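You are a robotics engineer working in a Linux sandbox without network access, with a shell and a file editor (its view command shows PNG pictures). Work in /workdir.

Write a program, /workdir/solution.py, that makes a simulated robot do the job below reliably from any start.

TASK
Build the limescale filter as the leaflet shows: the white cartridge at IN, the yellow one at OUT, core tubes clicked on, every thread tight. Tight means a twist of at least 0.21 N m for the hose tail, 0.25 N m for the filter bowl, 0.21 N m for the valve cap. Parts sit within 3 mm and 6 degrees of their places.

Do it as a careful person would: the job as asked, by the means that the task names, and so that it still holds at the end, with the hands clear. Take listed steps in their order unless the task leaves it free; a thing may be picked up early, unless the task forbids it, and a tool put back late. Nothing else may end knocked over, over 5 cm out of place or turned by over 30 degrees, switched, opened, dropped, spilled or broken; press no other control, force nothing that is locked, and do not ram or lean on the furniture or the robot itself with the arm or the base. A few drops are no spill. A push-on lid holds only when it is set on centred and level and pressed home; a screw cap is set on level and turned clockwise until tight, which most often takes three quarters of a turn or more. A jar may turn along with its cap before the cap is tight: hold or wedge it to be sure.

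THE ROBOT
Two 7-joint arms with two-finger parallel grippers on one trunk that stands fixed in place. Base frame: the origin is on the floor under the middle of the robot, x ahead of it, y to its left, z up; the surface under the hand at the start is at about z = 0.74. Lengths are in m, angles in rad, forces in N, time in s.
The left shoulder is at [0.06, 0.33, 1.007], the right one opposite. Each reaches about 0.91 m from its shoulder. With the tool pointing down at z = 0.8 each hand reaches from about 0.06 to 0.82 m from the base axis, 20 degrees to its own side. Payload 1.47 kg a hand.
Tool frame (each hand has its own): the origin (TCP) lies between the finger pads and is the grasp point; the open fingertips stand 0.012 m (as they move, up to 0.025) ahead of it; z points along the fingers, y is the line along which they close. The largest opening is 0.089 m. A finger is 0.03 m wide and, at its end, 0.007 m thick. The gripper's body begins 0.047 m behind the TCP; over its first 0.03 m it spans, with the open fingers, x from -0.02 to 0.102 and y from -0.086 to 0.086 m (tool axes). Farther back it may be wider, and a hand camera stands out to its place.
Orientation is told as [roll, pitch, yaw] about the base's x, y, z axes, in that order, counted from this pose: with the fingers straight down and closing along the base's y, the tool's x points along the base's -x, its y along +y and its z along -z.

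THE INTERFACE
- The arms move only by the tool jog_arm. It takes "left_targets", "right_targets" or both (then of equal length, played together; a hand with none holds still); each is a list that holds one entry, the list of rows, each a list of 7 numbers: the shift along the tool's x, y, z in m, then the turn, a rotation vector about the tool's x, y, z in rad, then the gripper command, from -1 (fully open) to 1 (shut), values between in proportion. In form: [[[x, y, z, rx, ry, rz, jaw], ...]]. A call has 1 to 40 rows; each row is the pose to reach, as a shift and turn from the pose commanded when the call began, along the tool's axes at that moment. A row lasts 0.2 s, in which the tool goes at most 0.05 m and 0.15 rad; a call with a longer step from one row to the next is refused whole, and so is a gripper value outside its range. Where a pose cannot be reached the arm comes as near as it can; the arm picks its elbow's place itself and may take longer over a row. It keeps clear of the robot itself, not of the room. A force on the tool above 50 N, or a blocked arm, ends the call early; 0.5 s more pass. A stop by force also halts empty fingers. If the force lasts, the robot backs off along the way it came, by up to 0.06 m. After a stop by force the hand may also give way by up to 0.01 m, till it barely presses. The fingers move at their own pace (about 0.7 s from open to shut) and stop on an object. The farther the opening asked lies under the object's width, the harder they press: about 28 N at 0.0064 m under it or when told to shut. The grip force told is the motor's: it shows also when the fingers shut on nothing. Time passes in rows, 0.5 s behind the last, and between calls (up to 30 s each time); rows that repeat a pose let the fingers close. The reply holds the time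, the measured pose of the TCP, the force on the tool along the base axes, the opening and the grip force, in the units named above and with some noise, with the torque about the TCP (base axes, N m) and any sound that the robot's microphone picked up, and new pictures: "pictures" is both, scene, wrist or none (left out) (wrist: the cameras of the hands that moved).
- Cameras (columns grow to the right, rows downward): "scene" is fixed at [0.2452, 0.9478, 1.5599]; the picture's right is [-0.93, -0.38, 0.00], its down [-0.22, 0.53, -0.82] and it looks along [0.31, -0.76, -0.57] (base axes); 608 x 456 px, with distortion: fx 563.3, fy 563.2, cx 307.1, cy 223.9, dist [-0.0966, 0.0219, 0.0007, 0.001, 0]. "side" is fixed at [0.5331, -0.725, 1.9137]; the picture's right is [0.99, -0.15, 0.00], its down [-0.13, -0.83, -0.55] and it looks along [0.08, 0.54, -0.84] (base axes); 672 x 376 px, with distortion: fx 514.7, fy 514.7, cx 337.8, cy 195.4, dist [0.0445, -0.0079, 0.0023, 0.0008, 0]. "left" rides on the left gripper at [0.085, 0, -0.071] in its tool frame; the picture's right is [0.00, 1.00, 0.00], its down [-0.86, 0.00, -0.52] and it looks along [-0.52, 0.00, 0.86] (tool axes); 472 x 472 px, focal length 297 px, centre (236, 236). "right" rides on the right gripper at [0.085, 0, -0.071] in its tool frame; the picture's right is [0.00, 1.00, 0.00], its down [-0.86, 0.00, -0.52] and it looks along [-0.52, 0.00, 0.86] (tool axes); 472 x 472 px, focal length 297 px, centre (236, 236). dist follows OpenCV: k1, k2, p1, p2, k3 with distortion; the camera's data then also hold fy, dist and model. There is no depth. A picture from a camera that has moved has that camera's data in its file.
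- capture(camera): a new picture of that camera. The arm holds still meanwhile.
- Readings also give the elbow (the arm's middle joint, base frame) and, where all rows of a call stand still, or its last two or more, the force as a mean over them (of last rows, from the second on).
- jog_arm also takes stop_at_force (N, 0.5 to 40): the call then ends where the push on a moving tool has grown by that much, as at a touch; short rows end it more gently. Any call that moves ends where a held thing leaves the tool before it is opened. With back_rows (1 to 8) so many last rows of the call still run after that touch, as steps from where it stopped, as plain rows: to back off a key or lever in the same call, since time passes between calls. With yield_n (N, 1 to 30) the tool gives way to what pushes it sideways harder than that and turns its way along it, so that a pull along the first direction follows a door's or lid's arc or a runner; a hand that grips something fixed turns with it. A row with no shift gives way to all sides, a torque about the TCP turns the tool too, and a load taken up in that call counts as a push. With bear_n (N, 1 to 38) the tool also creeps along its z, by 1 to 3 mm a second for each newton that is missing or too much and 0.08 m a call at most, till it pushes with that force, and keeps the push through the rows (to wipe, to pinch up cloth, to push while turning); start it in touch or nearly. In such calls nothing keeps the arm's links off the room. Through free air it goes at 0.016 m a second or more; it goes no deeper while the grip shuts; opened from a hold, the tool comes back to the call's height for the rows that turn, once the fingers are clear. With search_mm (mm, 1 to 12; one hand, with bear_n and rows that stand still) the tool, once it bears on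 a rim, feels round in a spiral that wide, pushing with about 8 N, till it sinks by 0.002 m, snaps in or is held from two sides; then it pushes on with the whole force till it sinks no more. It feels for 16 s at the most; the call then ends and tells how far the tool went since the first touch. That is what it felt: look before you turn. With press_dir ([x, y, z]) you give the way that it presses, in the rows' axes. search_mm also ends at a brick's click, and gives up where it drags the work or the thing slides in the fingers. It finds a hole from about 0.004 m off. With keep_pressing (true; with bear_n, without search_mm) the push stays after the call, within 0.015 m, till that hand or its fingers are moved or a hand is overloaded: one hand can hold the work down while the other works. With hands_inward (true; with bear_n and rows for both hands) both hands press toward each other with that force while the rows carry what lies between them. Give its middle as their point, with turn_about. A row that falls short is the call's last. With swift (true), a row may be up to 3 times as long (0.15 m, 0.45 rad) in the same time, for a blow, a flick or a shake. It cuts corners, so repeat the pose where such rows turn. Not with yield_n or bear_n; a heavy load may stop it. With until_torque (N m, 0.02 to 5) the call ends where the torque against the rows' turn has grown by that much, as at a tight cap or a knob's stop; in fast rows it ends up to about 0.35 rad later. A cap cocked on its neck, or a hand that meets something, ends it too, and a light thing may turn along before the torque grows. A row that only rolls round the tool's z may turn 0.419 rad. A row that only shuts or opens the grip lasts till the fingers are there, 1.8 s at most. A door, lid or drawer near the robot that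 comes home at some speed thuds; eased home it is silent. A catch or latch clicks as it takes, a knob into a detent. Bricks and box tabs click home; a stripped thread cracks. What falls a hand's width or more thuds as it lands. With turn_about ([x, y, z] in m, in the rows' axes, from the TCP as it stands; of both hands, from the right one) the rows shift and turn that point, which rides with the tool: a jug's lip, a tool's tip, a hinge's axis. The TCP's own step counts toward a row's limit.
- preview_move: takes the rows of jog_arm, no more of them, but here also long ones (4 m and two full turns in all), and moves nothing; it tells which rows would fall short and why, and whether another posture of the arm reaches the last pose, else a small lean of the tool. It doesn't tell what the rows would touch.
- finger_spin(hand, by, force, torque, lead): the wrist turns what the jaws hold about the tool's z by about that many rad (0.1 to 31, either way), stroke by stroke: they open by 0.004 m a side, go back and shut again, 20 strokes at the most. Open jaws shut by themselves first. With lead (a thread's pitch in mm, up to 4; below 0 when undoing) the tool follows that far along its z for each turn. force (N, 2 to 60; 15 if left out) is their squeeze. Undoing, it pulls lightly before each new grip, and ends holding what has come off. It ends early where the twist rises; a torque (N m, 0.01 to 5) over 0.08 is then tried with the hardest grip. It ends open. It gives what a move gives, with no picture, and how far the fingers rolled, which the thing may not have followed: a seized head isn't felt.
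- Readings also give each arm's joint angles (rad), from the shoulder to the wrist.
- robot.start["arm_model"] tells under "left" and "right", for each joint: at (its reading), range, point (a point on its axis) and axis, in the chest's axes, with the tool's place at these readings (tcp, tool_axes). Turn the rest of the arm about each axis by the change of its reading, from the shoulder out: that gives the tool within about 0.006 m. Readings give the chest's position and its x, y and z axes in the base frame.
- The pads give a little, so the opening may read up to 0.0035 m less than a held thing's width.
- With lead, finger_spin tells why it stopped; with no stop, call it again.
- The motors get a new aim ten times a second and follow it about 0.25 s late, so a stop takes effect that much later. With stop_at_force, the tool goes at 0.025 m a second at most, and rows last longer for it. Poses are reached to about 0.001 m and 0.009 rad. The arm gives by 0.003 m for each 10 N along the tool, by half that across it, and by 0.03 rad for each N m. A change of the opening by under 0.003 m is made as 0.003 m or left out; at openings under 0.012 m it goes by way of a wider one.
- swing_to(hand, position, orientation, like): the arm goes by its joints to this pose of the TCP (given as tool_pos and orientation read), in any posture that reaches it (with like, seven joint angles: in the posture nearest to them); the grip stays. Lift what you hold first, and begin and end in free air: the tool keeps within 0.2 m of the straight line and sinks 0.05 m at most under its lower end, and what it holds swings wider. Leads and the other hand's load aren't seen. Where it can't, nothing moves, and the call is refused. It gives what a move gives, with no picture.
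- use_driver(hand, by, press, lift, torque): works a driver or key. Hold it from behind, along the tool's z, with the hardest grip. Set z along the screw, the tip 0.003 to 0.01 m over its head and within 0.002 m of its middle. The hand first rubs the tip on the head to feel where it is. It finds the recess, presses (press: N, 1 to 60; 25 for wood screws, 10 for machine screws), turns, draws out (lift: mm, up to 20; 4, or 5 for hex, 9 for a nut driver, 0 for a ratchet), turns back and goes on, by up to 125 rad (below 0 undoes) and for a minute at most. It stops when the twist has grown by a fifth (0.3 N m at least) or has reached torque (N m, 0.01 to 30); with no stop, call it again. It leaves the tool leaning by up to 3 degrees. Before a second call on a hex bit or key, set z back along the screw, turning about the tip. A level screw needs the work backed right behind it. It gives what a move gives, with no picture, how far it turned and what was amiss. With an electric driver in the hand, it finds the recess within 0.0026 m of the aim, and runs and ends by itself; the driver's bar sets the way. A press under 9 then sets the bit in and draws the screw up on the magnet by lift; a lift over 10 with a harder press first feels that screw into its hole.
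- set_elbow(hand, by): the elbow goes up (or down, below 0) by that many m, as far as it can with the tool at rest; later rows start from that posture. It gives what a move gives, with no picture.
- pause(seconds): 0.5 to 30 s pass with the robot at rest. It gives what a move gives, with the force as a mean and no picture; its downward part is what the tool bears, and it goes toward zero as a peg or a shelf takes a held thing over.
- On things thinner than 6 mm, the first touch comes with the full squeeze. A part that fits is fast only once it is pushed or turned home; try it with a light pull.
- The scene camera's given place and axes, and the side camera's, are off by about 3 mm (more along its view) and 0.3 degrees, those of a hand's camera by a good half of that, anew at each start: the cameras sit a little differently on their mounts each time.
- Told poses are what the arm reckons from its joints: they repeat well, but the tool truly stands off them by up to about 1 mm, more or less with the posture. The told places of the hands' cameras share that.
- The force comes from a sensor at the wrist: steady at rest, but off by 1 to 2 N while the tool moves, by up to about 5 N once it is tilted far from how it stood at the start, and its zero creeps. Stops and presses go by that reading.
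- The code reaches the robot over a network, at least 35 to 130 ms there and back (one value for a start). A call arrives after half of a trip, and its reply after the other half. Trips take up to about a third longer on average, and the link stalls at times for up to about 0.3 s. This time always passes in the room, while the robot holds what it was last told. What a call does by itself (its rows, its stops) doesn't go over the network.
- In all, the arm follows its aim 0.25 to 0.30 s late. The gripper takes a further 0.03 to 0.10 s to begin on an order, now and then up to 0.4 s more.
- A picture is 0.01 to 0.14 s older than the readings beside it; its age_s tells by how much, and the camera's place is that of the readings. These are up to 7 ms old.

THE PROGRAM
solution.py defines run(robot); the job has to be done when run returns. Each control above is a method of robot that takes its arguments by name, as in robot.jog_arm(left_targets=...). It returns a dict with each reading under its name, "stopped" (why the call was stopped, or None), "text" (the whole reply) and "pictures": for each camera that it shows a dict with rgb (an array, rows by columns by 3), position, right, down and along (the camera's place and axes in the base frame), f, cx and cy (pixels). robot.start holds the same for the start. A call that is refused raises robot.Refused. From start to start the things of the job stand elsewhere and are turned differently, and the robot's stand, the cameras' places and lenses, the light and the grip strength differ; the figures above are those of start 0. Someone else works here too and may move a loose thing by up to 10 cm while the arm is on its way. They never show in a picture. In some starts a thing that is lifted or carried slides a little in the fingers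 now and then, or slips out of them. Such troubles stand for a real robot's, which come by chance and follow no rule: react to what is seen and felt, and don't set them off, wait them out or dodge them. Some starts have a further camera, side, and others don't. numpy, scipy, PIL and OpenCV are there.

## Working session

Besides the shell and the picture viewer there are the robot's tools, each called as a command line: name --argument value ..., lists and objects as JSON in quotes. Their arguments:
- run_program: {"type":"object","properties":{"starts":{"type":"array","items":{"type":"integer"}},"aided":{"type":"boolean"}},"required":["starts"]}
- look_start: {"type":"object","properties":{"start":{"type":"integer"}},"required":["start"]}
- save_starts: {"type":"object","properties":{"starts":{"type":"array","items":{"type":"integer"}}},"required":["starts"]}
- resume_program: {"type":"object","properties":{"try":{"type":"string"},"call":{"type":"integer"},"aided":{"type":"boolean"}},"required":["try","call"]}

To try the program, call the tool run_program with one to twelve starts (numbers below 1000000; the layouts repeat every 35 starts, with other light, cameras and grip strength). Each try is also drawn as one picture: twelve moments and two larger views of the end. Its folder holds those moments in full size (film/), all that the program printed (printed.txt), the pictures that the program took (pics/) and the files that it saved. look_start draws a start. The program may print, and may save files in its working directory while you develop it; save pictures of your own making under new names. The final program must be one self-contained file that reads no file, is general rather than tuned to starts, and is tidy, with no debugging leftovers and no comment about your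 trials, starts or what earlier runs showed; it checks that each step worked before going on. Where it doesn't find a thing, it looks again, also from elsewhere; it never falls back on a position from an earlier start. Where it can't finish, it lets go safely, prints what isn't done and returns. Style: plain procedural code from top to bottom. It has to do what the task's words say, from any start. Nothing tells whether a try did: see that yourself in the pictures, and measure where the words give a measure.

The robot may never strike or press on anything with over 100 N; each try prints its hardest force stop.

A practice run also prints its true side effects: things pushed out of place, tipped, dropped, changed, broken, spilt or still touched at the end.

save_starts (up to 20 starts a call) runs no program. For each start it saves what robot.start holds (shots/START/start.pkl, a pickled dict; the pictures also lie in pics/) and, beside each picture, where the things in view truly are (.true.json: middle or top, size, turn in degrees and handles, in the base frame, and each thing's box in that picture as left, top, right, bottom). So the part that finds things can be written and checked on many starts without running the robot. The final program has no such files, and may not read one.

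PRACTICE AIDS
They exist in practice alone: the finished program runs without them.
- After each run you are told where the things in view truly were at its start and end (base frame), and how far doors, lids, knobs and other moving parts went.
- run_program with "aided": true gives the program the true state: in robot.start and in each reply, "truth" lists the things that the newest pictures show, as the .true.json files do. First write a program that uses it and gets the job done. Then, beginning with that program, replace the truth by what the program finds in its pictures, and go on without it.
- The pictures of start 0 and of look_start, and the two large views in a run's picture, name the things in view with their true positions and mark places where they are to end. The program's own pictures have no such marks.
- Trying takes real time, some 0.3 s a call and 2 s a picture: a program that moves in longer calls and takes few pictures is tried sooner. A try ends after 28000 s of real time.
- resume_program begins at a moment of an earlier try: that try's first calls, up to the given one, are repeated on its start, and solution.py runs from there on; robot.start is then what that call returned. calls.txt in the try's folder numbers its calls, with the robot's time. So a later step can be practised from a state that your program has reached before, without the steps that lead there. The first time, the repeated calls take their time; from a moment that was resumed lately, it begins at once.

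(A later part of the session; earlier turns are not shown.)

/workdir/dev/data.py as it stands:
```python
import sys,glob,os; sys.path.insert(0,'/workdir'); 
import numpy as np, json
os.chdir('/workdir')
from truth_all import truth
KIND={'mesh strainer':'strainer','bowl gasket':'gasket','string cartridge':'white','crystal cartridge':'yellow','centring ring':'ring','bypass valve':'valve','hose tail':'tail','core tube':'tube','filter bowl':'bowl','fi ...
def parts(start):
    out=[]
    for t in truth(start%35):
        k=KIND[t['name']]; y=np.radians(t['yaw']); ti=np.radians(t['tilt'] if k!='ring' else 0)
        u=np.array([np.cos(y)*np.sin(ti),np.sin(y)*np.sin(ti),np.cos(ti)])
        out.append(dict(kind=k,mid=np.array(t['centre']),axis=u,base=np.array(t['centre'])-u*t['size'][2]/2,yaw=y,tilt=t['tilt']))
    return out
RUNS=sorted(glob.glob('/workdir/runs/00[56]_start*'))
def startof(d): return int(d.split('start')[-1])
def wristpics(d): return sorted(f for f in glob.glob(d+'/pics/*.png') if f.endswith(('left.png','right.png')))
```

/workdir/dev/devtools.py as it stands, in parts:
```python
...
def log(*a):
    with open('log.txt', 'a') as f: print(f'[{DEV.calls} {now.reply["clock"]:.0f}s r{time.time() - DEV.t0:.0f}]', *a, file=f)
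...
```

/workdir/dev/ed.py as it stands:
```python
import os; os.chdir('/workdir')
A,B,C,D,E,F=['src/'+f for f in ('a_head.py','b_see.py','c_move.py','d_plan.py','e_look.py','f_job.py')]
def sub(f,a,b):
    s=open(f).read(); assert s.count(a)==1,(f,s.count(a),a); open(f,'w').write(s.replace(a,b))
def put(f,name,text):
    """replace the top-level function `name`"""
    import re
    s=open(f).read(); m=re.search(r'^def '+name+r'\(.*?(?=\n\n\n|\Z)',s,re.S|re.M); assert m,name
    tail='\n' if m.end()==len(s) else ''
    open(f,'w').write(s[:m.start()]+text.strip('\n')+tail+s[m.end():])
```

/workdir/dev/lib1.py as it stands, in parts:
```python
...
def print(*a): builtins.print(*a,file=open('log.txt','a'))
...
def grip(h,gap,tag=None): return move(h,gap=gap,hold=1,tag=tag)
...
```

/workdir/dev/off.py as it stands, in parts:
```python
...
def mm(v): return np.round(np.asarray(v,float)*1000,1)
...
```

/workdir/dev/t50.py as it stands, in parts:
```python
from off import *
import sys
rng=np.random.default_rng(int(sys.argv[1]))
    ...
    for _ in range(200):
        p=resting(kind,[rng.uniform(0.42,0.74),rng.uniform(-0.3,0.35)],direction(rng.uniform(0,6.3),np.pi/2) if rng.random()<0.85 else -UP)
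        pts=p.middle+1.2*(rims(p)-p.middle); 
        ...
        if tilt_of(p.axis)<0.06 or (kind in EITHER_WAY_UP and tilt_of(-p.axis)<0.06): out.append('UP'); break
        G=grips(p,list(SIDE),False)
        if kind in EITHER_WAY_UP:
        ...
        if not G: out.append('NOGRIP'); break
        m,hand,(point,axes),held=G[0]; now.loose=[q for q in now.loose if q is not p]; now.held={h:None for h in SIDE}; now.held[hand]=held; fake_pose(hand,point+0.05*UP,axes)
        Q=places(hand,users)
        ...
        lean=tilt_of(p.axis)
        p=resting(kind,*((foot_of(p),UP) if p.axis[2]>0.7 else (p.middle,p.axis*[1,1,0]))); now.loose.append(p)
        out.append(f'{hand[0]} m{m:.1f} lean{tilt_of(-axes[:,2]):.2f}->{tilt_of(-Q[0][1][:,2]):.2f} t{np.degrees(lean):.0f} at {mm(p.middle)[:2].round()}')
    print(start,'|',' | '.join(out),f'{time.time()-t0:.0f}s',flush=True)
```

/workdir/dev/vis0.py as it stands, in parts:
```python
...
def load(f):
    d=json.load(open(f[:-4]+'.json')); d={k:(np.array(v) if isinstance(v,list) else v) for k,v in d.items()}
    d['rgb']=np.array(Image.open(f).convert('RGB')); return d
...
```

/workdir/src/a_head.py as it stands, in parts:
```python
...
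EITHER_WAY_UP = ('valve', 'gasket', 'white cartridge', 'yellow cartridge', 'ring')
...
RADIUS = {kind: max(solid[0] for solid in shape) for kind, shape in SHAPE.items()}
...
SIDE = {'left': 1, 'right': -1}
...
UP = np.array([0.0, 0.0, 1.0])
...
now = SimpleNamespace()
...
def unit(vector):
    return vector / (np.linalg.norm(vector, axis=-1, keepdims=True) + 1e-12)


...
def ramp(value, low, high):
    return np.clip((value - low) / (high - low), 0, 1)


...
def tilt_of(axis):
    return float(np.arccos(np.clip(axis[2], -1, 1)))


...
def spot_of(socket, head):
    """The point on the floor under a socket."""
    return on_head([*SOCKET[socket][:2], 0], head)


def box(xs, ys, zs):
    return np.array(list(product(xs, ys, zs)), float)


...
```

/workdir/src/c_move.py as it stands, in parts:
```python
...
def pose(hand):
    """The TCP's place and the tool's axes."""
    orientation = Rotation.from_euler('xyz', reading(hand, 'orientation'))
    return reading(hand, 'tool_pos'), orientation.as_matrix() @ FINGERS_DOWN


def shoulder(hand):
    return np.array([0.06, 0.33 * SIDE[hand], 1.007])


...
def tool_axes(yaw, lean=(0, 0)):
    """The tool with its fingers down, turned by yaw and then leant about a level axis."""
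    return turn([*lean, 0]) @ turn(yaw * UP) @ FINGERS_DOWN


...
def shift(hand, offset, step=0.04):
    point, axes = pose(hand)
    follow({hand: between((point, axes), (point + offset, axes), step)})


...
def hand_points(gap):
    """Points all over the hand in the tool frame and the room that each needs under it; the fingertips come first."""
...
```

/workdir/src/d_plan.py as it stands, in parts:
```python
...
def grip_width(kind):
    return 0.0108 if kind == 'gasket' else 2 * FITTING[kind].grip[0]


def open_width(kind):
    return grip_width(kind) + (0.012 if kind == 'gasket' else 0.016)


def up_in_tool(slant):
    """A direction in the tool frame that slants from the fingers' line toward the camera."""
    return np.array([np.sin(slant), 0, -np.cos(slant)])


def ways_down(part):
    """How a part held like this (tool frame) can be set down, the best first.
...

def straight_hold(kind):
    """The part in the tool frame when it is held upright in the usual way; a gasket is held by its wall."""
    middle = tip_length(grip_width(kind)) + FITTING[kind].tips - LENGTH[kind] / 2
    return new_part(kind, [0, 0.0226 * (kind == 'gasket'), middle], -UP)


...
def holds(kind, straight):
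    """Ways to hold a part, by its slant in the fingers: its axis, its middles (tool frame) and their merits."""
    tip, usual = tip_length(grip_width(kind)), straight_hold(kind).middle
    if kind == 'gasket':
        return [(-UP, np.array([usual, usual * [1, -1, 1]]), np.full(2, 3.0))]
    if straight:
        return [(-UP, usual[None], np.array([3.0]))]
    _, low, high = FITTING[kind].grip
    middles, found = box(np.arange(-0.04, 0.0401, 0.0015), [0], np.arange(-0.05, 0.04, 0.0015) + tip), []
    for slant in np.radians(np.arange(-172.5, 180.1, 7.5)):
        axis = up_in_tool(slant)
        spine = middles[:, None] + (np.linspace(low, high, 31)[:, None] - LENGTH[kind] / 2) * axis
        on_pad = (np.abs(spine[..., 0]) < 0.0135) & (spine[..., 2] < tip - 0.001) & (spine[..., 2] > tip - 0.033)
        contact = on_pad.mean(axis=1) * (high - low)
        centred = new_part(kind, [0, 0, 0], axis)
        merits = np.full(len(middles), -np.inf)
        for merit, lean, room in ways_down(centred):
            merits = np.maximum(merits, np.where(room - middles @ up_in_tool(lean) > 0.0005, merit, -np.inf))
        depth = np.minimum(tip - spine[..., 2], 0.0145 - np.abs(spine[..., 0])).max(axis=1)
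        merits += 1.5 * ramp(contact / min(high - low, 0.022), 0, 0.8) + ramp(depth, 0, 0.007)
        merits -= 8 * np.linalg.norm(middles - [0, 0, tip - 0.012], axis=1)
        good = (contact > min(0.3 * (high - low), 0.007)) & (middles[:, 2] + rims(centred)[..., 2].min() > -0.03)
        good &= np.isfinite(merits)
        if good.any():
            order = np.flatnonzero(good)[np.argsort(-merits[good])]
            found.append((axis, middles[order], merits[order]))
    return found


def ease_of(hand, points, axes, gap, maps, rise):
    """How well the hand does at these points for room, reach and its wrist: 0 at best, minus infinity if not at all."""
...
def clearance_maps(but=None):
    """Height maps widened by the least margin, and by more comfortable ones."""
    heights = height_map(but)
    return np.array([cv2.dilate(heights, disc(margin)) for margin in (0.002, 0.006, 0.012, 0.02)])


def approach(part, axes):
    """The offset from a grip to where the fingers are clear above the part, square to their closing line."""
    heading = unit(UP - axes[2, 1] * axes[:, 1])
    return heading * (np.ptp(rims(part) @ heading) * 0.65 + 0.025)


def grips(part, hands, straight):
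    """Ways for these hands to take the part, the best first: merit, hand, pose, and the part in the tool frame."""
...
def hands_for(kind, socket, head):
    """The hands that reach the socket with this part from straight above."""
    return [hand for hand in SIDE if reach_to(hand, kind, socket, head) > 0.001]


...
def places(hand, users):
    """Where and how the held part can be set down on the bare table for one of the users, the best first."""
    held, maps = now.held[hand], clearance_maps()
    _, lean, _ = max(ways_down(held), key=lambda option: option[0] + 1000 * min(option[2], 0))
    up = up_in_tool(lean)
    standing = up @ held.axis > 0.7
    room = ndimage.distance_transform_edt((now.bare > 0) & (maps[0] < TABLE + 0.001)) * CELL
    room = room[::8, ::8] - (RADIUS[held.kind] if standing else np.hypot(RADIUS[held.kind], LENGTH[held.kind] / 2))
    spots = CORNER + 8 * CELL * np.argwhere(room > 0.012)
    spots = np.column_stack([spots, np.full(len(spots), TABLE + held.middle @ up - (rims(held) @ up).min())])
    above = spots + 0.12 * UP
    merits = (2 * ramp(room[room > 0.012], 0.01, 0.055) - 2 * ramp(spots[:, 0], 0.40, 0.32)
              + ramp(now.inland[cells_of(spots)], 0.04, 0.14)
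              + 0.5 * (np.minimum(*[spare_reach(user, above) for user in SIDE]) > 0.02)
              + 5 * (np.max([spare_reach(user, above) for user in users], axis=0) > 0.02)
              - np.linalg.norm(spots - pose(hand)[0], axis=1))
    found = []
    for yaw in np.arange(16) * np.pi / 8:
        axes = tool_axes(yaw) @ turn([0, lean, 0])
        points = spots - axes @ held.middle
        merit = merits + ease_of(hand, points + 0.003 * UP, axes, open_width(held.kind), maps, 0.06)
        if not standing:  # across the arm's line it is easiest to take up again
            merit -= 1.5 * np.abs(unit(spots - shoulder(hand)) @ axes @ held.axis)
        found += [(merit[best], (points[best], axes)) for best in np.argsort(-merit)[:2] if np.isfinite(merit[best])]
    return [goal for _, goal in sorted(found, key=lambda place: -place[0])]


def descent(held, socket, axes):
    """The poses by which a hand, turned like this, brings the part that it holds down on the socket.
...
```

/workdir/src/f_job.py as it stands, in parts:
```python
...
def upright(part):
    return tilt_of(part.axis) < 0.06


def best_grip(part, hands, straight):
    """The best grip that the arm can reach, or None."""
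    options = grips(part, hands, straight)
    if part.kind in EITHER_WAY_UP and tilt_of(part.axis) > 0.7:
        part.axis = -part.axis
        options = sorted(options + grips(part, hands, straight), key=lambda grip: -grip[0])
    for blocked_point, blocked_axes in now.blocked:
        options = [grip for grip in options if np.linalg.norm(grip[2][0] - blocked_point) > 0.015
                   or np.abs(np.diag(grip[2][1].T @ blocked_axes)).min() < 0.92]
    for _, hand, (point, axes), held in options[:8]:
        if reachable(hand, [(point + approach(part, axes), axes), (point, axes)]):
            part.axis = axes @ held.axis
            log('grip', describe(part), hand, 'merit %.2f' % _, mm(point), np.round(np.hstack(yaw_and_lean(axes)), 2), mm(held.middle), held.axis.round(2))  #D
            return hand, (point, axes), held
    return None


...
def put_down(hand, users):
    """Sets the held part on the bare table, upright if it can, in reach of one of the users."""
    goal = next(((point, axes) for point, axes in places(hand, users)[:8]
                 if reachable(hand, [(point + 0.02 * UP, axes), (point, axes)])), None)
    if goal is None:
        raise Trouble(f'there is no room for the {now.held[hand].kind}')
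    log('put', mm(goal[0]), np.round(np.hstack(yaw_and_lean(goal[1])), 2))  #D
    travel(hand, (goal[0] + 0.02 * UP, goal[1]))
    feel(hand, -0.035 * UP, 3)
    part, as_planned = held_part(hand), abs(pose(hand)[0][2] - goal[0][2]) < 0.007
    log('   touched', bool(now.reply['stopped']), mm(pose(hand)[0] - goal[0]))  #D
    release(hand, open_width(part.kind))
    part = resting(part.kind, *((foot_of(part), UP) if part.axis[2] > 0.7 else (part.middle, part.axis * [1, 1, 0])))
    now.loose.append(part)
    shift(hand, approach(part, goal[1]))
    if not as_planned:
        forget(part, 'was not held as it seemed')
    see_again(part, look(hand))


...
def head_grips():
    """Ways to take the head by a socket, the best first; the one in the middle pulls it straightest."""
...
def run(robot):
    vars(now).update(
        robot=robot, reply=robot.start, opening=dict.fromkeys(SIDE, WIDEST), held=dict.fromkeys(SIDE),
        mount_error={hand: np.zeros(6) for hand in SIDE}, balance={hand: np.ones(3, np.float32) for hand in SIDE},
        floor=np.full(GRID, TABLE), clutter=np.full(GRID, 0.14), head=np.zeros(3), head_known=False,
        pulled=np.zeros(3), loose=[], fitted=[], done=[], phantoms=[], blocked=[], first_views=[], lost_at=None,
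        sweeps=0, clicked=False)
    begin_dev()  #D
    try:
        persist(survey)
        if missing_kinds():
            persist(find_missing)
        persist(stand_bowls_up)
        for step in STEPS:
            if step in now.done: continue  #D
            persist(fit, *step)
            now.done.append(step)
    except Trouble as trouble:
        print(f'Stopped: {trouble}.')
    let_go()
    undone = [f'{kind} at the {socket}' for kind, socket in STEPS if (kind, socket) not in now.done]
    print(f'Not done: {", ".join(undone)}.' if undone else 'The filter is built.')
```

```bash
cd /workdir/dev; sed -i 's/^import sys$/import sys, glob as _g/' t50.py; export OMP_NUM_THREADS=1; (timeout 500 python3 t50.py 1 30 tube > /tmp/a.txt &  timeout 500 python3 t50.py 2 36 "white cartridge,bowl,tail,valve,strainer,cap" > /tmp/b.txt; wait); cat /tmp/a.txt /tmp/b.txt
```

```text
tube [ 724.1 -206.3] ax [-0. -0. -1.] | r m0.4 lean0.52->1.05 t90 at [392. -44.] | l m3.8 lean0.52->1.05 t0 at [408. -44.] | UP 6s
tube [575.3 337.5] ax [-0. -0. -1.] | l m0.6 lean0.52->1.05 t90 at [408. 500.] | l m3.8 lean0.52->1.05 t0 at [408. 516.] | UP 7s
tube [ 593.2 -120. ] ax [ 1.  -0.2  0. ] | r m3.6 lean0.52->1.05 t0 at [ 424. -252.] | UP 4s
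tube [432.7  43.6] ax [0.9 0.4 0. ] | l m3.8 lean0.52->1.05 t0 at [ 424. -140.] | UP 3s
tube [422.3 119.7] ax [ 0.5 -0.9  0. ] | l m3.8 lean0.52->1.05 t0 at [408. 212.] | UP 3s
tube [468.2  13.4] ax [-0. -0. -1.] | r m0.6 lean0.52->1.05 t90 at [ 408. -268.] | r m3.1 lean0.52->1.05 t0 at [ 408. -252.] | UP 6s
tube [ 608.6 -284.1] ax [ 0.9 -0.5  0. ] | r m3.8 lean0.52->1.05 t0 at [424. -44.] | UP 4s
tube [ 686.  -259.2] ax [0.5 0.9 0. ] | r m2.9 lean0.52->1.05 t0 at [424. -44.] | UP 4s
tube [ 421.9 -129.4] ax [0.8 0.6 0. ] | l m0.9 lean0.26->0.26 t90 at [456. 580.] | l m3.8 lean0.52->1.05 t0 at [456. 580.] | UP 5s
tube [ 443.4 -132.4] ax [-0.3 -1.   0. ] | l m2.7 lean0.52->1.05 t0 at [408.   4.] | UP 3s
tube [563.5 -61. ] ax [0.3 1.  0. ] | l m1.6 lean0.00->0.00 t90 at [408.   4.] | l m3.8 lean0.52->1.05 t0 at [424. -12.] | UP 6s
tube [520.2  74.9] ax [-0. -0. -1.] | r m0.6 lean0.52->1.05 t90 at [ 408. -268.] | r m3.1 lean0.52->1.05 t0 at [ 408. -252.] | UP 6s
tube [546.6 311.6] ax [ 1.  -0.1  0. ] | l m2.8 lean0.52->1.05 t0 at [408. 260.] | UP 2s
tube [625.3 -52.4] ax [-1. -0.  0.] | l m3.5 lean0.52->1.05 t0 at [456.  20.] | UP 3s
tube [ 425.4 -102.7] ax [-0. -0. -1.] | r m0.6 lean0.52->1.05 t90 at [424. 116.] | l m3.8 lean0.52->1.05 t0 at [440. 100.] | UP 7s
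tube [544.1 214.6] ax [ 0.7 -0.8  0. ] | l m2.6 lean0.79->0.79 t0 at [392. 164.] | UP 4s
tube [444.1 325.9] ax [ 0.2 -1.   0. ] | l m1.5 lean0.00->0.00 t90 at [456. 484.] | l m3.8 lean0.52->1.05 t0 at [456. 484.] | UP 5s
tube [ 430.8 -178.6] ax [-0.9 -0.4  0. ] | l m3.8 lean0.52->1.05 t0 at [ 424. -140.] | UP 3s
tube [ 649.6 -120.4] ax [1.  0.3 0. ] | r m0.8 lean0.00->0.00 t90 at [408. 228.] | r m3.8 lean0.52->1.05 t0 at [408.   4.] | UP 5s
tube [ 720.4 -285.3] ax [-0.6  0.8  0. ] | r m2.4 lean0.52->1.05 t0 at [408. -92.] | UP 4s
tube [ 543.4 -287.1] ax [0.2 1.  0. ] | r m3.7 lean0.52->1.05 t0 at [ 424. -252.] | UP 4s
tube [ 439.8 -239.6] ax [-0. -0. -1.] | r m0.6 lean0.52->1.05 t90 at [408. -12.] | l m3.8 lean0.52->1.05 t0 at [424. -28.] | UP 8s
tube [ 528.1 -214.1] ax [-0.5  0.8  0. ] | r m2.6 lean0.79->0.79 t0 at [424. -44.] | UP 4s
tube [543.4  64.3] ax [-0.  1.  0.] | l m3.7 lean0.52->1.05 t0 at [408.   4.] | UP 4s
tube [ 436.7 -162.6] ax [ 1.  -0.1  0. ] | r m3.4 lean0.52->1.05 t0 at [ 408. -220.] | UP 3s
tube [438.7 116. ] ax [0.9 0.4 0. ] | l m3.8 lean0.52->1.05 t0 at [456. 116.] | UP 4s
tube [508.9 293.2] ax [-0.3  0.9  0. ] | l m2.8 lean0.65->0.92 t0 at [ 424. -252.] | UP 4s
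tube [540.4 105. ] ax [1.  0.2 0. ] | l m2.1 lean0.00->0.00 t90 at [456. 484.] | l m3.8 lean0.52->1.05 t0 at [456. 468.] | UP 5s
tube [436.5 237.9] ax [ 0.9 -0.4  0. ] | l m3.7 lean0.52->1.05 t0 at [392. 260.] | UP 3s
tube [561.4 -14.4] ax [-0.7  0.7  0. ] | r m3.8 lean0.52->1.05 t0 at [408.   4.] | UP 3s
white cartridge [555.3 111.6] ax [-0. -0. -1.] | UP 0s
tail [528.5  39.8] ax [0.8 0.6 0. ] | l m3.8 lean0.52->0.77 t16 at [403. -17.] | UP 3s
valve [ 456.  -287.1] ax [0.8 0.6 0. ] | r m1.4 lean0.13->0.13 t90 at [ 408. -236.] | l m1.9 lean0.00->0.00 t90 at [ 408. -236.] | l m1.9 lean0.00->0.00 t90 at [ 408. -236.] | l m1.9 lean0.00->0.00 t90 at [ 408. -236.] | l m1.9 lean0.00->0.00 t90 at [ 408. -236.] 14s
valve [ 728.7 -152.7] ax [-0.9 -0.3  0. ] | r m1.9 lean0.00->0.00 t90 at [ 408. -236.] | l m1.9 lean0.00->0.00 t90 at [ 408. -252.] | l m1.9 lean0.00->0.00 t90 at [ 408. -252.] | l m1.9 lean0.00->0.00 t90 at [ 408. -252.] | l m1.9 lean0.00->0.00 t90 at [ 408. -252.] 16s
strainer [734.2 -10.2] ax [1.  0.3 0. ] | r m1.4 lean0.26->0.26 t90 at [408. -28.] | l m3.3 lean0.26->1.03 t16 at [406. -30.] | UP 7s
cap [566.2 134.6] ax [-0. -0. -1.] | r m1.4 lean0.52->1.05 t90 at [408. 244.] | l m4.5 lean0.52->1.05 t0 at [408. 244.] | UP 9s
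bowl [549.9 333.4] ax [ 1.  -0.2  0. ] | l m4.9 lean0.52->1.05 t0 at [ 408. -140.] | UP 4s
tail [ 681.9 -223.5] ax [-0. -0. -1.] | r m1.9 lean0.52->1.05 t90 at [424.  36.] | l m4.4 lean0.39->1.04 t8 at [426.  38.] | UP 9s
valve [625.1 -65.9] ax [0.9 0.5 0. ] | l m1.9 lean0.00->0.00 t90 at [ 408. -252.] | l m1.9 lean0.00->0.00 t90 at [ 408. -252.] | l m1.9 lean0.00->0.00 t90 at [ 408. -252.] | l m1.9 lean0.00->0.00 t90 at [ 408. -252.] | l m1.9 lean0.00->0.00 t90 at [ 408. -252.] 15s
cap [ 505.7 -131.3] ax [-0.3  1.   0. ] | r m3.2 lean0.39->1.04 t8 at [406. 229.] | UP 4s
white cartridge [ 710.6 -124.2] ax [0.1 1.  0. ] | r m4.9 lean0.52->1.05 t0 at [408. -12.] | UP 4s
white cartridge [433.5 154.7] ax [-1.   0.1  0. ] | l m4.4 lean0.52->1.05 t0 at [408. 212.] | UP 3s
cap [ 504.9 -292.4] ax [-0. -0. -1.] | r m1.6 lean1.05->0.52 t90 at [408. -76.] | l m4.4 lean0.39->1.04 t8 at [410. -91.] | UP 8s
white cartridge [ 534.7 -242.8] ax [1.  0.3 0. ] | r m3.1 lean0.56->1.05 t0 at [408. -92.] | UP 5s
bowl [ 587.1 -132.7] ax [0.2 1.  0. ] | r m2.2 lean0.39->1.04 t8 at [ 410. -145.] | UP 2s
white cartridge [ 722.5 -229.1] ax [-0.9  0.3  0. ] | r m3.6 lean0.52->1.05 t0 at [392. -44.] | UP 5s
white cartridge [ 668.5 -215. ] ax [ 0.9 -0.5  0. ] | l m4.8 lean0.65->0.92 t0 at [408. 228.] | UP 5s
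bowl [ 537.7 -141.9] ax [-1.   0.2  0. ] | l m4.7 lean0.52->1.05 t0 at [ 408. -140.] | UP 2s
tail [ 524.5 -240.3] ax [0.8 0.6 0. ] | r m4.9 lean0.52->1.05 t0 at [ 408. -236.] | UP 2s
tail [461.4  95.5] ax [-0.3  0.9  0. ] | r m4.9 lean0.52->1.05 t0 at [408. 148.] | UP 3s
cap [701.9 298.4] ax [0.5 0.9 0. ] | l m1.6 lean0.00->0.00 t90 at [408. 212.] | l m4.4 lean0.65->0.92 t0 at [408. 228.] | UP 6s
strainer [491.  223.4] ax [-0. -0. -1.] | l m0.2 lean0.52->1.05 t90 at [424. -28.] | l m3.5 lean1.05->0.45 t4 at [423. -44.] | UP 6s
valve [ 423.6 -173.1] ax [ 0.8 -0.5  0. ] | l m1.9 lean0.00->0.00 t90 at [392. -44.] | l m1.9 lean0.00->0.00 t90 at [392. -44.] | l m1.9 lean0.00->0.00 t90 at [392. -44.] | l m1.9 lean0.00->0.00 t90 at [392. -44.] | l m1.9 lean0.00->0.00 t90 at [392. -44.] 12s
tail [ 696.5 -140.7] ax [-0. -0. -1.] | r m1.9 lean0.52->1.05 t90 at [ 408. -268.] | r m4.4 lean0.52->1.05 t0 at [ 408. -268.] | UP 6s
strainer [739.1  66. ] ax [0.9 0.3 0. ] | l m0.7 lean0.26->0.26 t90 at [ 408. -268.] | r m3.3 lean0.26->1.03 t16 at [ 409. -271.] | UP 4s
white cartridge [431.9 -25. ] ax [-0.1 -1.   0. ] | l m4.8 lean0.65->0.92 t0 at [ 424. -140.] | UP 3s
bowl [450.8 -16.4] ax [-0.2  1.   0. ] | r m4.9 lean0.52->1.05 t0 at [408.  84.] | UP 2s
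tail [ 444.2 -199.4] ax [-1.   0.3  0. ] | r m1.3 lean0.39->0.39 t90 at [392. -12.] | r m4.9 lean0.52->1.05 t0 at [408. -12.] | UP 4s
tail [ 468.4 -162.4] ax [-0.9  0.4  0. ] | r m2.8 lean0.44->1.04 t8 at [ 423. -137.] | UP 3s
cap [429.6  -2.5] ax [ 0.6 -0.8  0. ] | l m2.6 lean0.33->1.03 t16 at [410.   6.] | UP 2s
strainer [471.6 143.7] ax [-0. -0. -1.] | r m0.6 lean0.52->1.05 t90 at [ 408. -236.] | r m2.9 lean0.26->1.03 t16 at [ 425. -255.] | UP 3s
bowl [ 630.  -168.2] ax [-0. -0. -1.] | r m1.9 lean0.52->1.05 t90 at [ 408. -236.] | r m4.2 lean0.39->1.04 t8 at [ 408. -230.] | UP 4s
cap [ 490.4 -298.6] ax [-0. -0. -1.] | r m1.6 lean1.05->0.52 t90 at [408. 260.] | l m4.5 lean0.52->1.05 t0 at [408. 260.] | UP 7s
cap [ 583.7 -262.9] ax [-0.1  1.   0. ] | r m4.1 lean0.52->1.05 t0 at [ 408. -252.] | UP 4s
valve [ 641.9 -237. ] ax [-0. -0. -1.] | UP 0s
cap [666.5 261.5] ax [ 0.4 -0.9  0. ] | l m2.7 lean0.26->1.03 t16 at [409. 263.] | UP 4s
```

```bash
cd /workdir/dev; cat > t51.py <<'E'
from off import *
import glob as _g
vars(now).update(pickle.load(gzip.open(sorted(_g.glob('/workdir/runs/032_start300/st/*.pkl'))[-1])))
def show(G): return ' | '.join(f'{g[0]:.2f} {g[1][0]} slant {np.degrees(np.arctan2(g[3].axis[0],-g[3].axis[2])):.0f} lean {tilt_of(-g[2][1][:,2]):.2f} mid {mm(g[3].middle)}' for g in G[:3])
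for kind in 'valve','strainer','tube':
  for axis,middles,merits in holds(kind,False):
    s=np.degrees(np.arctan2(axis[0],-axis[2]))
    if 40<abs(s)<100: 
        up=up_in_tool(np.radians(s-np.sign(s)*90)); tips=hand_points(round(open_width(kind),3))[0][:16]
        h=(tips@up).min()-middles@up+RADIUS[kind]; ok=h>0.0012
        print(kind,round(s),len(middles),'best merit',merits[0].round(2),'free',ok.sum(), 'best free',merits[ok][:1].round(2),mm(middles[ok][:1]),mm(h[ok][:1]),'max h of standing',mm(h[merits>1.9].max()) if (merits>1.9).any() else None)
E
python3 t51.py; grep -l "grip val.* t[5-9][0-9]\|grip val.* t1[0-9][0-9]" ../runs/*/log.txt | head -20; grep -h "grip val.* t[5-9][0-9]" -A4 ../runs/0[23]*/log.txt | cut -c1-200 | tail -30
```

```text
valve -98 27 best merit 1.87 free 27 best free [1.87] [[-1.   0.  22.9]] [1.8] max h of standing None
valve -90 48 best merit 1.93 free 48 best free [1.93] [[ 0.5  0.  21.4]] [2.3] max h of standing 2.3
valve -82 27 best merit 1.87 free 27 best free [1.87] [[ 0.5  0.  22.9]] [1.9] max h of standing None
valve -75 10 best merit 1.18 free 10 best free [1.18] [[-7.   0.  22.9]] [1.9] max h of standing None
valve -68 2 best merit 0.84 free 2 best free [0.84] [[-16.    0.   19.9]] [1.8] max h of standing None
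valve -60 1 best merit 2.99 free 0 best free [] [] [] max h of standing -9.1
valve -53 84 best merit 4.39 free 0 best free [] [] [] max h of standing -0.7
valve -45 90 best merit 4.94 free 0 best free [] [] [] max h of standing 0.2
valve 45 97 best merit 5.19 free 0 best free [] [] [] max h of standing 0.9
valve 53 93 best merit 5.15 free 0 best free [] [] [] max h of standing -0.1
valve 60 98 best merit 5.11 free 0 best free [] [] [] max h of standing -0.3
valve 68 108 best merit 4.56 free 2 best free [0.88] [[ 5.   0.  24.4]] [1.7] max h of standing -1.1
valve 75 9 best merit 1.18 free 9 best free [1.18] [[ 6.5  0.  22.9]] [1.8] max h of standing None
valve 82 27 best merit 1.87 free 27 best free [1.87] [[-1.   0.  22.9]] [1.8] max h of standing None
valve 90 48 best merit 1.93 free 48 best free [1.93] [[ 0.5  0.  21.4]] [2.3] max h of standing 2.3
valve 98 27 best merit 1.87 free 27 best free [1.87] [[ 0.5  0.  22.9]] [1.9] max h of standing None
strainer -98 60 best merit 2.18 free 60 best free [2.18] [[ 5.  0. 20.]] [1.8] max h of standing 3.5
strainer -90 69 best merit 2.16 free 69 best free [2.16] [[ 0.5  0.  20. ]] [3.] max h of standing 4.5
strainer -82 60 best merit 2.17 free 60 best free [2.17] [[-5.5  0.  20. ]] [1.9] max h of standing 3.3
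strainer -75 32 best merit 2.05 free 32 best free [2.05] [[-4.   0.  21.5]] [1.9] max h of standing 2.3
strainer -68 20 best merit 1.53 free 20 best free [1.53] [[-7.   0.  21.5]] [1.9] max h of standing None
strainer -60 61 best merit 3.88 free 16 best free [1.29] [[-5.5  0.  23. ]] [1.8] max h of standing -0.9
strainer -53 114 best merit 4.39 free 14 best free [3.23] [[-2.5  0.  26. ]] [1.5] max h of standing 3.3
strainer -45 105 best merit 4.94 free 10 best free [3.51] [[-4.  0. 26.]] [1.3] max h of standing 2.3
strainer 45 100 best merit 5.18 free 2 best free [3.18] [[ 5.  0. 26.]] [2.] max h of standing 2.0
strainer 53 107 best merit 5.15 free 11 best free [3.17] [[ 3.5  0.  26. ]] [2.1] max h of standing 3.0
strainer 60 130 best merit 5.11 free 16 best free [3.1] [[ 0.5  0.  26. ]] [1.9] max h of standing 2.6
strainer 68 127 best merit 4.56 free 21 best free [3.06] [[-1.   0.  24.5]] [1.6] max h of standing 1.6
strainer 75 140 best merit 4.01 free 37 best free [3.47] [[-2.5  0.  23. ]] [1.7] max h of standing 3.1
strainer 82 63 best merit 2.17 free 63 best free [2.17] [[ 5.  0. 20.]] [1.8] max h of standing 3.3
strainer 90 72 best merit 2.16 free 72 best free [2.16] [[ 0.5  0.  20. ]] [3.] max h of standing 4.5
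strainer 98 63 best merit 2.16 free 63 best free [2.16] [[-5.5  0.  20. ]] [1.9] max h of standing 3.5
tube -98 107 best merit 2.02 free 107 best free [2.02] [[ 2.   0.  21.5]] [1.9] max h of standing 2.6
tube -90 162 best merit 2.16 free 162 best free [2.16] [[ 0.5  0.  20. ]] [2.] max h of standing 3.5
tube -82 106 best merit 2.02 free 106 best free [2.02] [[-1.   0.  21.5]] [1.7] max h of standing 2.6
tube -75 58 best merit 1.79 free 58 best free [1.79] [[ 3.5  0.  24.5]] [1.8] max h of standing None
tube -68 31 best merit 1.28 free 31 best free [1.28] [[ 5.   0.  27.5]] [1.8] max h of standing None
tube -60 271 best merit 5.01 free 11 best free [3.82] [[14.  0. 35.]] [1.4] max h of standing 1.9
tube -53 481 best merit 5.17 free 9 best free [3.85] [[ 8.  0. 35.]] [1.2] max h of standing 1.8
tube -45 675 best merit 5.26 free 12 best free [3.94] [[-10.    0.   21.5]] [1.3] max h of standing 1.3
tube 45 713 best merit 5.26 free 0 best free [] [] [] max h of standing 1.0
tube 53 761 best merit 5.22 free 7 best free [3.85] [[ 2.   0.  27.5]] [1.3] max h of standing 1.7
tube 60 795 best merit 5.18 free 20 best free [4.03] [[-1.   0.  27.5]] [1.4] max h of standing 2.3
tube 68 32 best merit 1.3 free 32 best free [1.3] [[ 2.   0.  24.5]] [1.7] max h of standing None
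tube 75 57 best merit 1.78 free 57 best free [1.78] [[ 8.   0.  21.5]] [1.9] max h of standing None
tube 82 107 best merit 2.02 free 107 best free [2.02] [[ 2.   0.  21.5]] [1.9] max h of standing 2.6
tube 90 162 best merit 2.16 free 162 best free [2.16] [[ 0.5  0.  20. ]] [2.] max h of standing 3.5
tube 98 106 best merit 2.02 free 106 best free [2.02] [[-1.   0.  21.5]] [1.7] max h of standing 2.6
../runs/018_start144/log.txt
../runs/024_start98/log.txt
../runs/027_start189/log.txt
../runs/030_start240/log.txt
[80 135s r269]    again val(406.2,-264.2,744.7 t85 y21) -> val(405.7,-264.3,744.7 t85 y21) 1.07
[83 141s r275]    closed 0.0115 [-0.   0.3 -0.2]
[85 142s r277] put [ 404.1 -269.6  768.7] [ 0.39  0.06 -0.13]
[88 152s r291]    touched True [ 0.   0.9 -0.4]
--
[94 155s r298] grip val(405.3,-265.0,745.5 t94 y24) left merit 1.88 [ 401.8 -266.6  767.3] [ 0.41 -0.03  0.07] [-5.5  0.  21.4] [-1.  0. -0.]
[96 158s r301]    again val(405.3,-265.0,745.5 t94 y24) -> val(406.5,-264.8,745.5 t98 y25) 1.13
[99 163s r306]    closed 0.0119 [-0.4 -0.2 -0. ]
[101 164s r308] put [ 402.  -270.5  767. ] [ 0.39  0.02 -0.06]
[103 168s r313]    touched True [-0.1  0.5  1. ]
--
[107 170s r317] grip val(405.2,-266.7,746.9 t85 y-157) left merit 3.40 [ 396.4 -270.5  769.5] [ 0.4   0.12 -0.28] [-2.5  0.  24.4] [ 0.92  0.   -0.38]
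[109 172s r320]    again val(405.2,-266.7,746.9 t85 y-157) -> val(405.2,-266.8,746.9 t80 y-158) 1.22
[112 179s r326]    closed 0.0115 [-0.5 -0.3 -0.7]
[114 180s r328] put [ 393.6 -253.6  767.1] [ 2.36 -0.72 -0.72]
[116 187s r337]    touched True [-0.9  0.5  3.1]
--
[300 558s r1253] grip val(586.0,143.8,753.0 t84 y-24 m1.22) right merit 0.66 [577.5 147.6 775. ] [-0.42 -0.04 -0.09] [-7.   0.  22.9] [-1.  0. -0.]
[302 570s r1261]    again val(586.0,143.8,753.0 t84 y-24 m1.22) -> val(584.4,143.0,752.9 t94 y-26) 1.22
[305 577s r1271]    closed 0.0115 [-0.4  0.4 -0.6]
[307 578s r1279]    preview right hand would fall short: row 10, 11, 12 (row 10: joint 7 at its end (1 is at the shoulder); short by 0.005 m and 1.047 rad; another posture of the arm reaches the last 
[308 578s r1280] put [384.7 171.3 767.9] [-0.79 -0.12 -0.12]
--
[63 108s r268] grip val(472.8,-26.9,746.0 t94 y-178 m0.78) left merit 0.67 [463.  -27.2 768. ] [-3.11 -0.    0.06] [11.   0.  21.4] [-0.99  0.    0.13]
[65 114s r278]    again val(472.8,-26.9,746.0 t94 y-178 m0.78) -> val(472.5,-25.3,746.6 t104 y-179) 1.22
[66 114s r280] grip val(472.5,-25.3,746.6 t76 y1 m0.78) left merit 2.61 [482.4 -25.  769.9] [-3.12 -0.02  0.66] [ 6.5  0.  24.4] [ 0.61  0.   -0.79]
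[68 117s r286]    again val(472.5,-25.3,746.6 t76 y1 m0.78) -> val(469.4,-25.6,746.0 t79 y1) 1.04
[71 123s r296]    closed 0.0115 [ 0.  -0.2 -0.2]
[73 125s r304] put [425.3 -68.8 770. ] [ 0.39 -0.22  0.52]
[76 135s r321]    touched True [ 0.8 -0.1 -0.3]
```

```bash
cd /workdir/dev; python3 - <<'E'
from ed import *
sub(D,"min(0.3 * (high - low), 0.007)","min(0.2 * (high - low), 0.007)")
sub(D,"box(np.arange(-0.04, 0.0401, 0.0015), [0], np.arange(-0.05, 0.04, 0.0015) + tip), []","box(np.arange(-40, 41), [0], np.arange(-50, 40)) / 1000 + [0, 0, tip], []")
E
sed -i 's/if 40<abs(s)<100/if 20<abs(s)<80/; s/for kind in .valve.,.strainer.,.tube./for kind in "valve","strainer"/' t51.py; time python3 t51.py; export OMP_NUM_THREADS=1; (timeout 500 python3 t50.py 3 14 valve > /tmp/a.txt &  timeout 500 python3 t50.py 4 16 "strainer,cap,tube" > /tmp/b.txt; wait); cat /tmp/a.txt /tmp/b.txt
```

```text
valve -75 33 best merit 1.18 free 33 best free [1.18] [[-7.   0.  22.9]] [1.9] max h of standing None
valve -68 22 best merit 0.88 free 22 best free [0.88] [[-4.   0.  24.9]] [1.8] max h of standing None
valve -60 22 best merit 3.01 free 12 best free [0.62] [[-8.   0.  23.9]] [1.7] max h of standing -7.7
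valve -53 280 best merit 4.39 free 10 best free [2.73] [[-5.   0.  26.9]] [1.6] max h of standing 1.8
valve -45 298 best merit 4.94 free 12 best free [3.32] [[-5.   0.  27.9]] [1.2] max h of standing 1.9
valve -38 326 best merit 5.23 free 13 best free [3.52] [[-6.   0.  28.9]] [1.5] max h of standing 2.1
valve -30 341 best merit 5.27 free 16 best free [3.84] [[-8.   0.  26.9]] [1.2] max h of standing 2.2
valve -23 410 best merit 5.31 free 22 best free [3.88] [[-9.   0.  26.9]] [1.6] max h of standing 2.9
valve 23 410 best merit 5.31 free 22 best free [3.88] [[ 9.   0.  26.9]] [1.6] max h of standing 2.9
valve 30 336 best merit 5.27 free 11 best free [3.84] [[ 8.   0.  26.9]] [1.2] max h of standing 2.2
valve 38 319 best merit 5.23 free 6 best free [3.52] [[ 6.   0.  28.9]] [1.5] max h of standing 2.1
valve 45 291 best merit 5.19 free 5 best free [3.32] [[ 5.   0.  27.9]] [1.2] max h of standing 1.9
valve 53 297 best merit 5.16 free 10 best free [2.97] [[ 3.   0.  27.9]] [1.2] max h of standing 1.8
valve 60 325 best merit 5.12 free 13 best free [2.67] [[ 2.   0.  26.9]] [1.3] max h of standing 1.3
valve 68 320 best merit 4.57 free 22 best free [0.88] [[ 4.   0.  24.9]] [1.8] max h of standing 0.8
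valve 75 33 best merit 1.18 free 33 best free [1.18] [[ 7.   0.  22.9]] [1.9] max h of standing None
strainer -75 95 best merit 2.05 free 95 best free [2.05] [[-2.  0. 22.]] [1.9] max h of standing 2.4
strainer -68 73 best merit 1.62 free 73 best free [1.62] [[-3.  0. 23.]] [1.7] max h of standing None
strainer -60 206 best merit 3.94 free 62 best free [1.29] [[-9.  0. 21.]] [1.8] max h of standing 1.0
strainer -53 351 best merit 4.39 free 57 best free [3.17] [[-3.  0. 26.]] [1.8] max h of standing 4.0
strainer -45 366 best merit 4.94 free 60 best free [3.65] [[-3.  0. 27.]] [1.3] max h of standing 4.1
strainer -38 371 best merit 5.23 free 58 best free [3.85] [[-4.  0. 28.]] [1.5] max h of standing 4.2
strainer -30 431 best merit 5.27 free 68 best free [4.05] [[-7.  0. 25.]] [1.5] max h of standing 4.5
strainer -23 445 best merit 5.32 free 58 best free [4.43] [[-8.  0. 24.]] [1.6] max h of standing 5.1
strainer 23 445 best merit 5.32 free 58 best free [4.43] [[ 8.  0. 24.]] [1.6] max h of standing 5.1
strainer 30 405 best merit 5.27 free 42 best free [4.05] [[ 7.  0. 25.]] [1.5] max h of standing 4.5
strainer 38 342 best merit 5.23 free 29 best free [3.85] [[ 4.  0. 28.]] [1.5] max h of standing 4.2
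strainer 45 332 best merit 5.19 free 23 best free [3.79] [[ 2.  0. 28.]] [1.3] max h of standing 4.1
strainer 53 366 best merit 5.15 free 57 best free [3.6] [[ 0.  0. 28.]] [1.5] max h of standing 4.0
strainer 60 366 best merit 5.11 free 65 best free [3.33] [[-1.  0. 27.]] [2.] max h of standing 4.5
strainer 68 397 best merit 4.56 free 76 best free [3.44] [[-3.  0. 25.]] [1.3] max h of standing 3.4
strainer 75 404 best merit 4.01 free 101 best free [3.47] [[-3.  0. 23.]] [1.5] max h of standing 3.7
valve [495.8 220.8] ax [0.8 0.6 0. ] | l m2.0 lean0.79->0.65 t8 at [439. 114.] | UP 6s
valve [ 513.7 -299. ] ax [-0. -0. -1.] | UP 0s
valve [520.5 279.6] ax [-1.   0.2  0. ] | l m1.2 lean0.00->0.00 t90 at [504. 516.] | l m3.3 lean1.05->0.52 t0 at [504. 532.] | UP 7s
valve [546.1  11.8] ax [-0.3 -1.   0. ] | l m3.2 lean1.05->0.52 t0 at [456.  20.] | UP 5s
valve [485.8 253.1] ax [ 1.  -0.2  0. ] | l m2.0 lean0.00->0.00 t90 at [424. -28.] | l m3.3 lean1.05->0.52 t0 at [424. -44.] | UP 9s
valve [ 538.2 -244.8] ax [0.2 1.  0. ] | r m2.5 lean0.79->0.72 t4 at [ 424. -253.] | UP 4s
valve [ 645.9 -266.3] ax [-0.7  0.7  0. ] | r m2.4 lean0.52->0.84 t12 at [ 425. -254.] | UP 4s
valve [667.7 -44.1] ax [-1.  -0.2  0. ] | r m0.8 lean0.00->0.00 t90 at [408.   4.] | r m2.4 lean0.52->0.84 t12 at [406. 197.] | UP 8s
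valve [657.2 -47.3] ax [ 0.9 -0.5  0. ] | NOGRIP 0s
valve [501.2  13.3] ax [-0.1  1.   0. ] | r m2.0 lean0.79->0.72 t4 at [456.   5.] | UP 5s
valve [521.7 102.1] ax [0.8 0.6 0. ] | l m2.5 lean0.65->0.85 t4 at [408. 213.] | UP 4s
valve [ 646.1 -242.7] ax [-1.  -0.1  0. ] | l m2.3 lean0.92->0.65 t0 at [ 408. -220.] | UP 4s
valve [ 498.  -204.4] ax [-0.5  0.8  0. ] | r m2.9 lean1.05->0.52 t0 at [ 408. -220.] | UP 4s
valve [ 719.8 -218.1] ax [-0.5 -0.9  0. ] | r m2.3 lean0.79->0.72 t4 at [408. -91.] | UP 4s
tube [ 676.6 -186.6] ax [-0. -0. -1.] | r m0.6 lean0.52->1.05 t90 at [ 424. -348.] | r m3.7 lean1.05->0.52 t0 at [ 408. -124.] | UP 7s
cap [540.4 -73.8] ax [-0. -0. -1.] | r m1.6 lean1.05->0.52 t90 at [408. -76.] | l m4.4 lean0.39->1.04 t8 at [410. -91.] | UP 9s
cap [ 713.6 -148.2] ax [ 0.2 -1.   0. ] | r m4.4 lean0.65->0.92 t0 at [ 408. -252.] | UP 4s
cap [542.7  12.7] ax [-0.5 -0.9  0. ] | l m4.7 lean0.52->1.05 t0 at [408. -92.] | UP 4s
cap [466.9 151. ] ax [ 0. -1.  0.] | l m4.7 lean0.52->1.05 t0 at [440. 116.] | UP 4s
cap [ 622.  -294.7] ax [-1. -0.  0.] | r m1.4 lean0.92->0.65 t0 at [ 456. -140.] | UP 5s
tube [596.2 251.6] ax [ 0. -1.  0.] | l m3.8 lean0.52->1.05 t0 at [472. 212.] | UP 4s
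tube [ 666.6 -259.5] ax [0.9 0.5 0. ] | r m2.2 lean0.00->0.00 t90 at [424.  36.] | l m3.8 lean0.52->1.05 t0 at [424.  36.] | UP 6s
tube [ 728.2 -149.2] ax [ 0.5 -0.9  0. ] | r m2.1 lean0.00->0.00 t90 at [408. 260.] | r m3.8 lean0.52->1.05 t0 at [408. 244.] | UP 5s
strainer [687.1 -45.3] ax [-0.8  0.7  0. ] | r m1.5 lean0.00->0.00 t90 at [ 424. -172.] | r m3.5 lean1.05->0.45 t4 at [ 425. -253.] | UP 8s
cap [541.4 209.7] ax [ 0.9 -0.4  0. ] | l m2.4 lean0.13->0.13 t90 at [ 408. -268.] | r m4.7 lean0.52->1.05 t0 at [ 408. -268.] | UP 8s
tube [552.9 -92. ] ax [-0.2  1.   0. ] | r m3.8 lean0.52->1.05 t0 at [ 456. -124.] | UP 4s
strainer [ 631.1 -245. ] ax [1.  0.1 0. ] | r m1.2 lean0.20->0.00 t90 at [408.   4.] | r m2.3 lean0.00->0.00 t90 at [408.   4.] | r m2.3 lean0.00->0.00 t90 at [408.   4.] | r m2.3 lean0.00->0.00 t90 at [408.   4.] | r m2.3 lean0.00->0.00 t90 at [408.   4.] 9s
strainer [576.3 306.5] ax [ 1.  -0.2  0. ] | l m2.5 lean0.26->1.03 t16 at [394. 166.] | UP 2s
cap [502.4 282.9] ax [-0.8 -0.5  0. ] | r m3.6 lean0.52->0.77 t16 at [453. 229.] | UP 3s
strainer [491.6 291.7] ax [ 0.9 -0.5  0. ] | l m2.9 lean0.26->1.03 t16 at [441. 247.] | UP 3s
real	0m2.971s
user	0m3.049s
sys	0m0.112s
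```

```bash
cd /workdir/dev; cat > e56.py <<'E'
from ed import *
sub(D,'''def straight_hold(kind):''','''def way_down(held):
    """The tool's slant at which the held part is best set down, and whether the part then stands."""
    _, lean, _ = max(ways_down(held), key=lambda option: option[0] + 1000 * min(option[2], 0))
    return lean, up_in_tool(lean) @ held.axis > 0.7


def straight_hold(kind):''')
sub(D,'''    _, lean, _ = max(ways_down(held), key=lambda option: option[0] + 1000 * min(option[2], 0))
    up = up_in_tool(lean)
    standing = up @ held.axis > 0.7
''','''    lean, standing = way_down(held)
    up = up_in_tool(lean)
''')
sub(D,'''        if not standing:  # across the arm's line it is easiest to take up again
            merit -= 1.5 * np.abs(unit(spots - shoulder(hand)) @ axes @ held.axis)
''','''        if not standing:  # across the arm's line and at a new spot it is likeliest to be stood up next time
            merit -= 1.5 * np.abs(unit(spots - shoulder(hand)) @ axes @ held.axis)
            merit -= ramp(np.linalg.norm((spots - pose(hand)[0])[:, :2], axis=1), 0.1, 0.05)
''')
sub(F,'''    for _, hand, (point, axes), held in options[:8]:
''','''    if part is now.last_put:  # it is not to be laid down over and over
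        options = [grip for grip in options if way_down(grip[3])[1]][:5] + options
    for _, hand, (point, axes), held in options[:8]:
''')
sub(F,'''    now.loose.append(part)
    shift(hand, approach(part, goal[1]))''','''    now.loose, now.last_put = now.loose + [part], part
    shift(hand, approach(part, goal[1]))''')
sub(F,"        sweeps=0, clicked=False)","        last_put=None, sweeps=0, clicked=False)")
E
python3 e56.py; python3 - <<'E'
s=open('/workdir/dev/t50.py').read()
a=s.index("        G=grips(p,list(SIDE),False)"); b=s.index("now.loose=[q for q in now.loose if q is not p]")
s=s[:a]+"        G=best_grip(p,list(SIDE),False)\n        if not G: out.append('NOGRIP'); break\n        hand,(point,axes),held=G; m=0; "+s[b:]
s=s.replace("now.loose.append(p)","now.loose.append(p); now.last_put=p").replace("    users=[","    now.last_put=None; now.blocked=[]; users=[").replace("rng=np","import off; off.reachable=lambda *a:True\nrng=np").replace(" m{m:.1f}","").replace("if rng.random()<0.85 else","if rng.random()<0.85 or kind in EITHER_WAY_UP else")
open('/workdir/dev/t50.py','w').write(s)
E
export OMP_NUM_THREADS=1; (timeout 560 python3 t50.py 5 90 valve,strainer > /tmp/a.txt &  timeout 560 python3 t50.py 6 90 "strainer,cap,tube,valve,tail,white cartridge,bowl" > /tmp/b.txt; wait); cat /tmp/a.txt /tmp/b.txt | awk -F'|' '{print NF-2}' | sort | uniq -c;  cat /tmp/a.txt /tmp/b.txt | awk -F'|' 'NF>4 || /NO/'
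```

```text
      7 0
    124 1
     45 2
      4 3
strainer [678.  -94.3] ax [-0.3 -1.   0. ] | r lean0.00->0.00 t90 at [ 408. -140.] | l lean0.00->0.00 t90 at [ 408. -252.] | r lean0.26->1.03 t16 at [ 408. -249.] | UP 7s
valve [ 686.6 -286.9] ax [-1.   0.1  0. ] | NOGRIP 0s
strainer [ 607.2 -242.5] ax [-1.  -0.1  0. ] | r lean0.20->0.00 t90 at [ 424. -172.] | l lean0.00->0.00 t90 at [ 408. -268.] | r lean0.26->1.03 t16 at [ 425. -255.] | UP 8s
valve [ 557.3 -299.2] ax [-1.   0.1  0. ] | NOGRIP 0s
valve [ 733.7 -195.1] ax [ 1.  -0.1  0. ] | NOGRIP 0s
strainer [ 654.9 -130.8] ax [0.1 1.  0. ] | NOGRIP 0s
valve [ 586.1 -167.7] ax [ 0.9 -0.4  0. ] | NOGRIP 0s
valve [ 590.3 -127.5] ax [0.7 0.7 0. ] | NOGRIP 0s
tube [ 466.2 -289.2] ax [-0. -0. -1.] | r lean0.52->1.05 t90 at [ 408. -140.] | l lean0.00->0.00 t90 at [ 408. -268.] | r lean0.52->1.05 t0 at [ 408. -252.] | UP 5s
tube [ 523.5 -210.4] ax [ 0.1 -1.   0. ] | NOGRIP 0s
strainer [ 528.6 -182.3] ax [-0. -0. -1.] | r lean0.52->1.05 t90 at [ 408. -140.] | l lean0.00->0.00 t90 at [ 408. -252.] | r lean0.26->1.03 t16 at [ 408. -249.] | UP 6s
```

```bash
cd /workdir/dev; cat > t52.py <<'E'
from off import *
import sys, glob as _g, re
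for d in sorted(_g.glob('/workdir/runs/03[012]_*'))[int(sys.argv[1])::2]:
    L=open(d+'/log.txt').read(); out=[]; worst=(99,None)
    for m in re.finditer(r'\[(\d+) .*===== fit (.*) (IN|OUT|valve) (port|neck)',L):
        n,kind,socket=int(m.group(1)),m.group(2),m.group(3)+' '+m.group(4)
        vars(now).update(pickle.load(gzip.open(f'{d}/st/{n:04d}.pkl')))
        if (kind,socket) in now.fitted: continue
        users=hands_for(kind,socket,now.head)
        if not users:
            out.append(f'[pull {len(head_grips())}]'); continue
        side = np.sign(spot_of(socket, now.head)[1] - now.head[1])
        parts=[p for p in now.loose if p.kind==kind]
        if not parts: continue
        part=max(parts,key=lambda p:side*p.middle[1])
        G=grips(part,users,True) if upright(part) else []
        if not G:
            G2=(grips(part,list(SIDE),True) if upright(part) else []) or grips(part,list(SIDE),False)
            if not G2: out.append(f'NOGRIP {kind} {n}')
        now.loose=[p for p in now.loose if p is not part]
        maps,gap=clearance_maps(),grip_width(kind)+0.01; held=straight_hold(kind)
        for hand in ([G[0][1]] if G else users):
            M=[]
            for yaw in np.arange(32)*np.pi/16:
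                first,*_,last=descent(held,socket,tool_axes(yaw))
                M.append(min(ease_of(hand,first[0],first[1],gap,maps,0.007),ease_of(hand,last[0]+(0.006 if kind=='gasket' else 0.001)*UP,last[1],gap,maps,0)))
            c=int(np.isfinite(M).sum())
            if c<6: out.append(f'{kind}@{socket} {hand} {c} {max(M):.1f}')
    print(d[-12:],int(d.split('start')[-1])%35,out,flush=True)
E
export OMP_NUM_THREADS=1; (timeout 560 python3 t52.py 0 > /tmp/a.txt &  timeout 560 python3 t52.py 1 > /tmp/b.txt; wait); cat /tmp/a.txt /tmp/b.txt
```

```text
030_start224 14 []
030_start229 19 []
031_start246 1 []
031_start253 8 []
031_start267 22 []
031_start276 31 []
032_start280 0 []
032_start289 9 []
032_start295 15 []
032_start298 18 []
032_start300 20 []
032_start306 26 []
030_start225 15 []
030_start240 30 []
031_start250 5 []
031_start258 13 []
031_start272 27 []
031_start279 34 []
032_start286 6 []
032_start294 14 []
032_start296 16 []
032_start299 19 []
032_start305 25 []
032_start309 29 []
```

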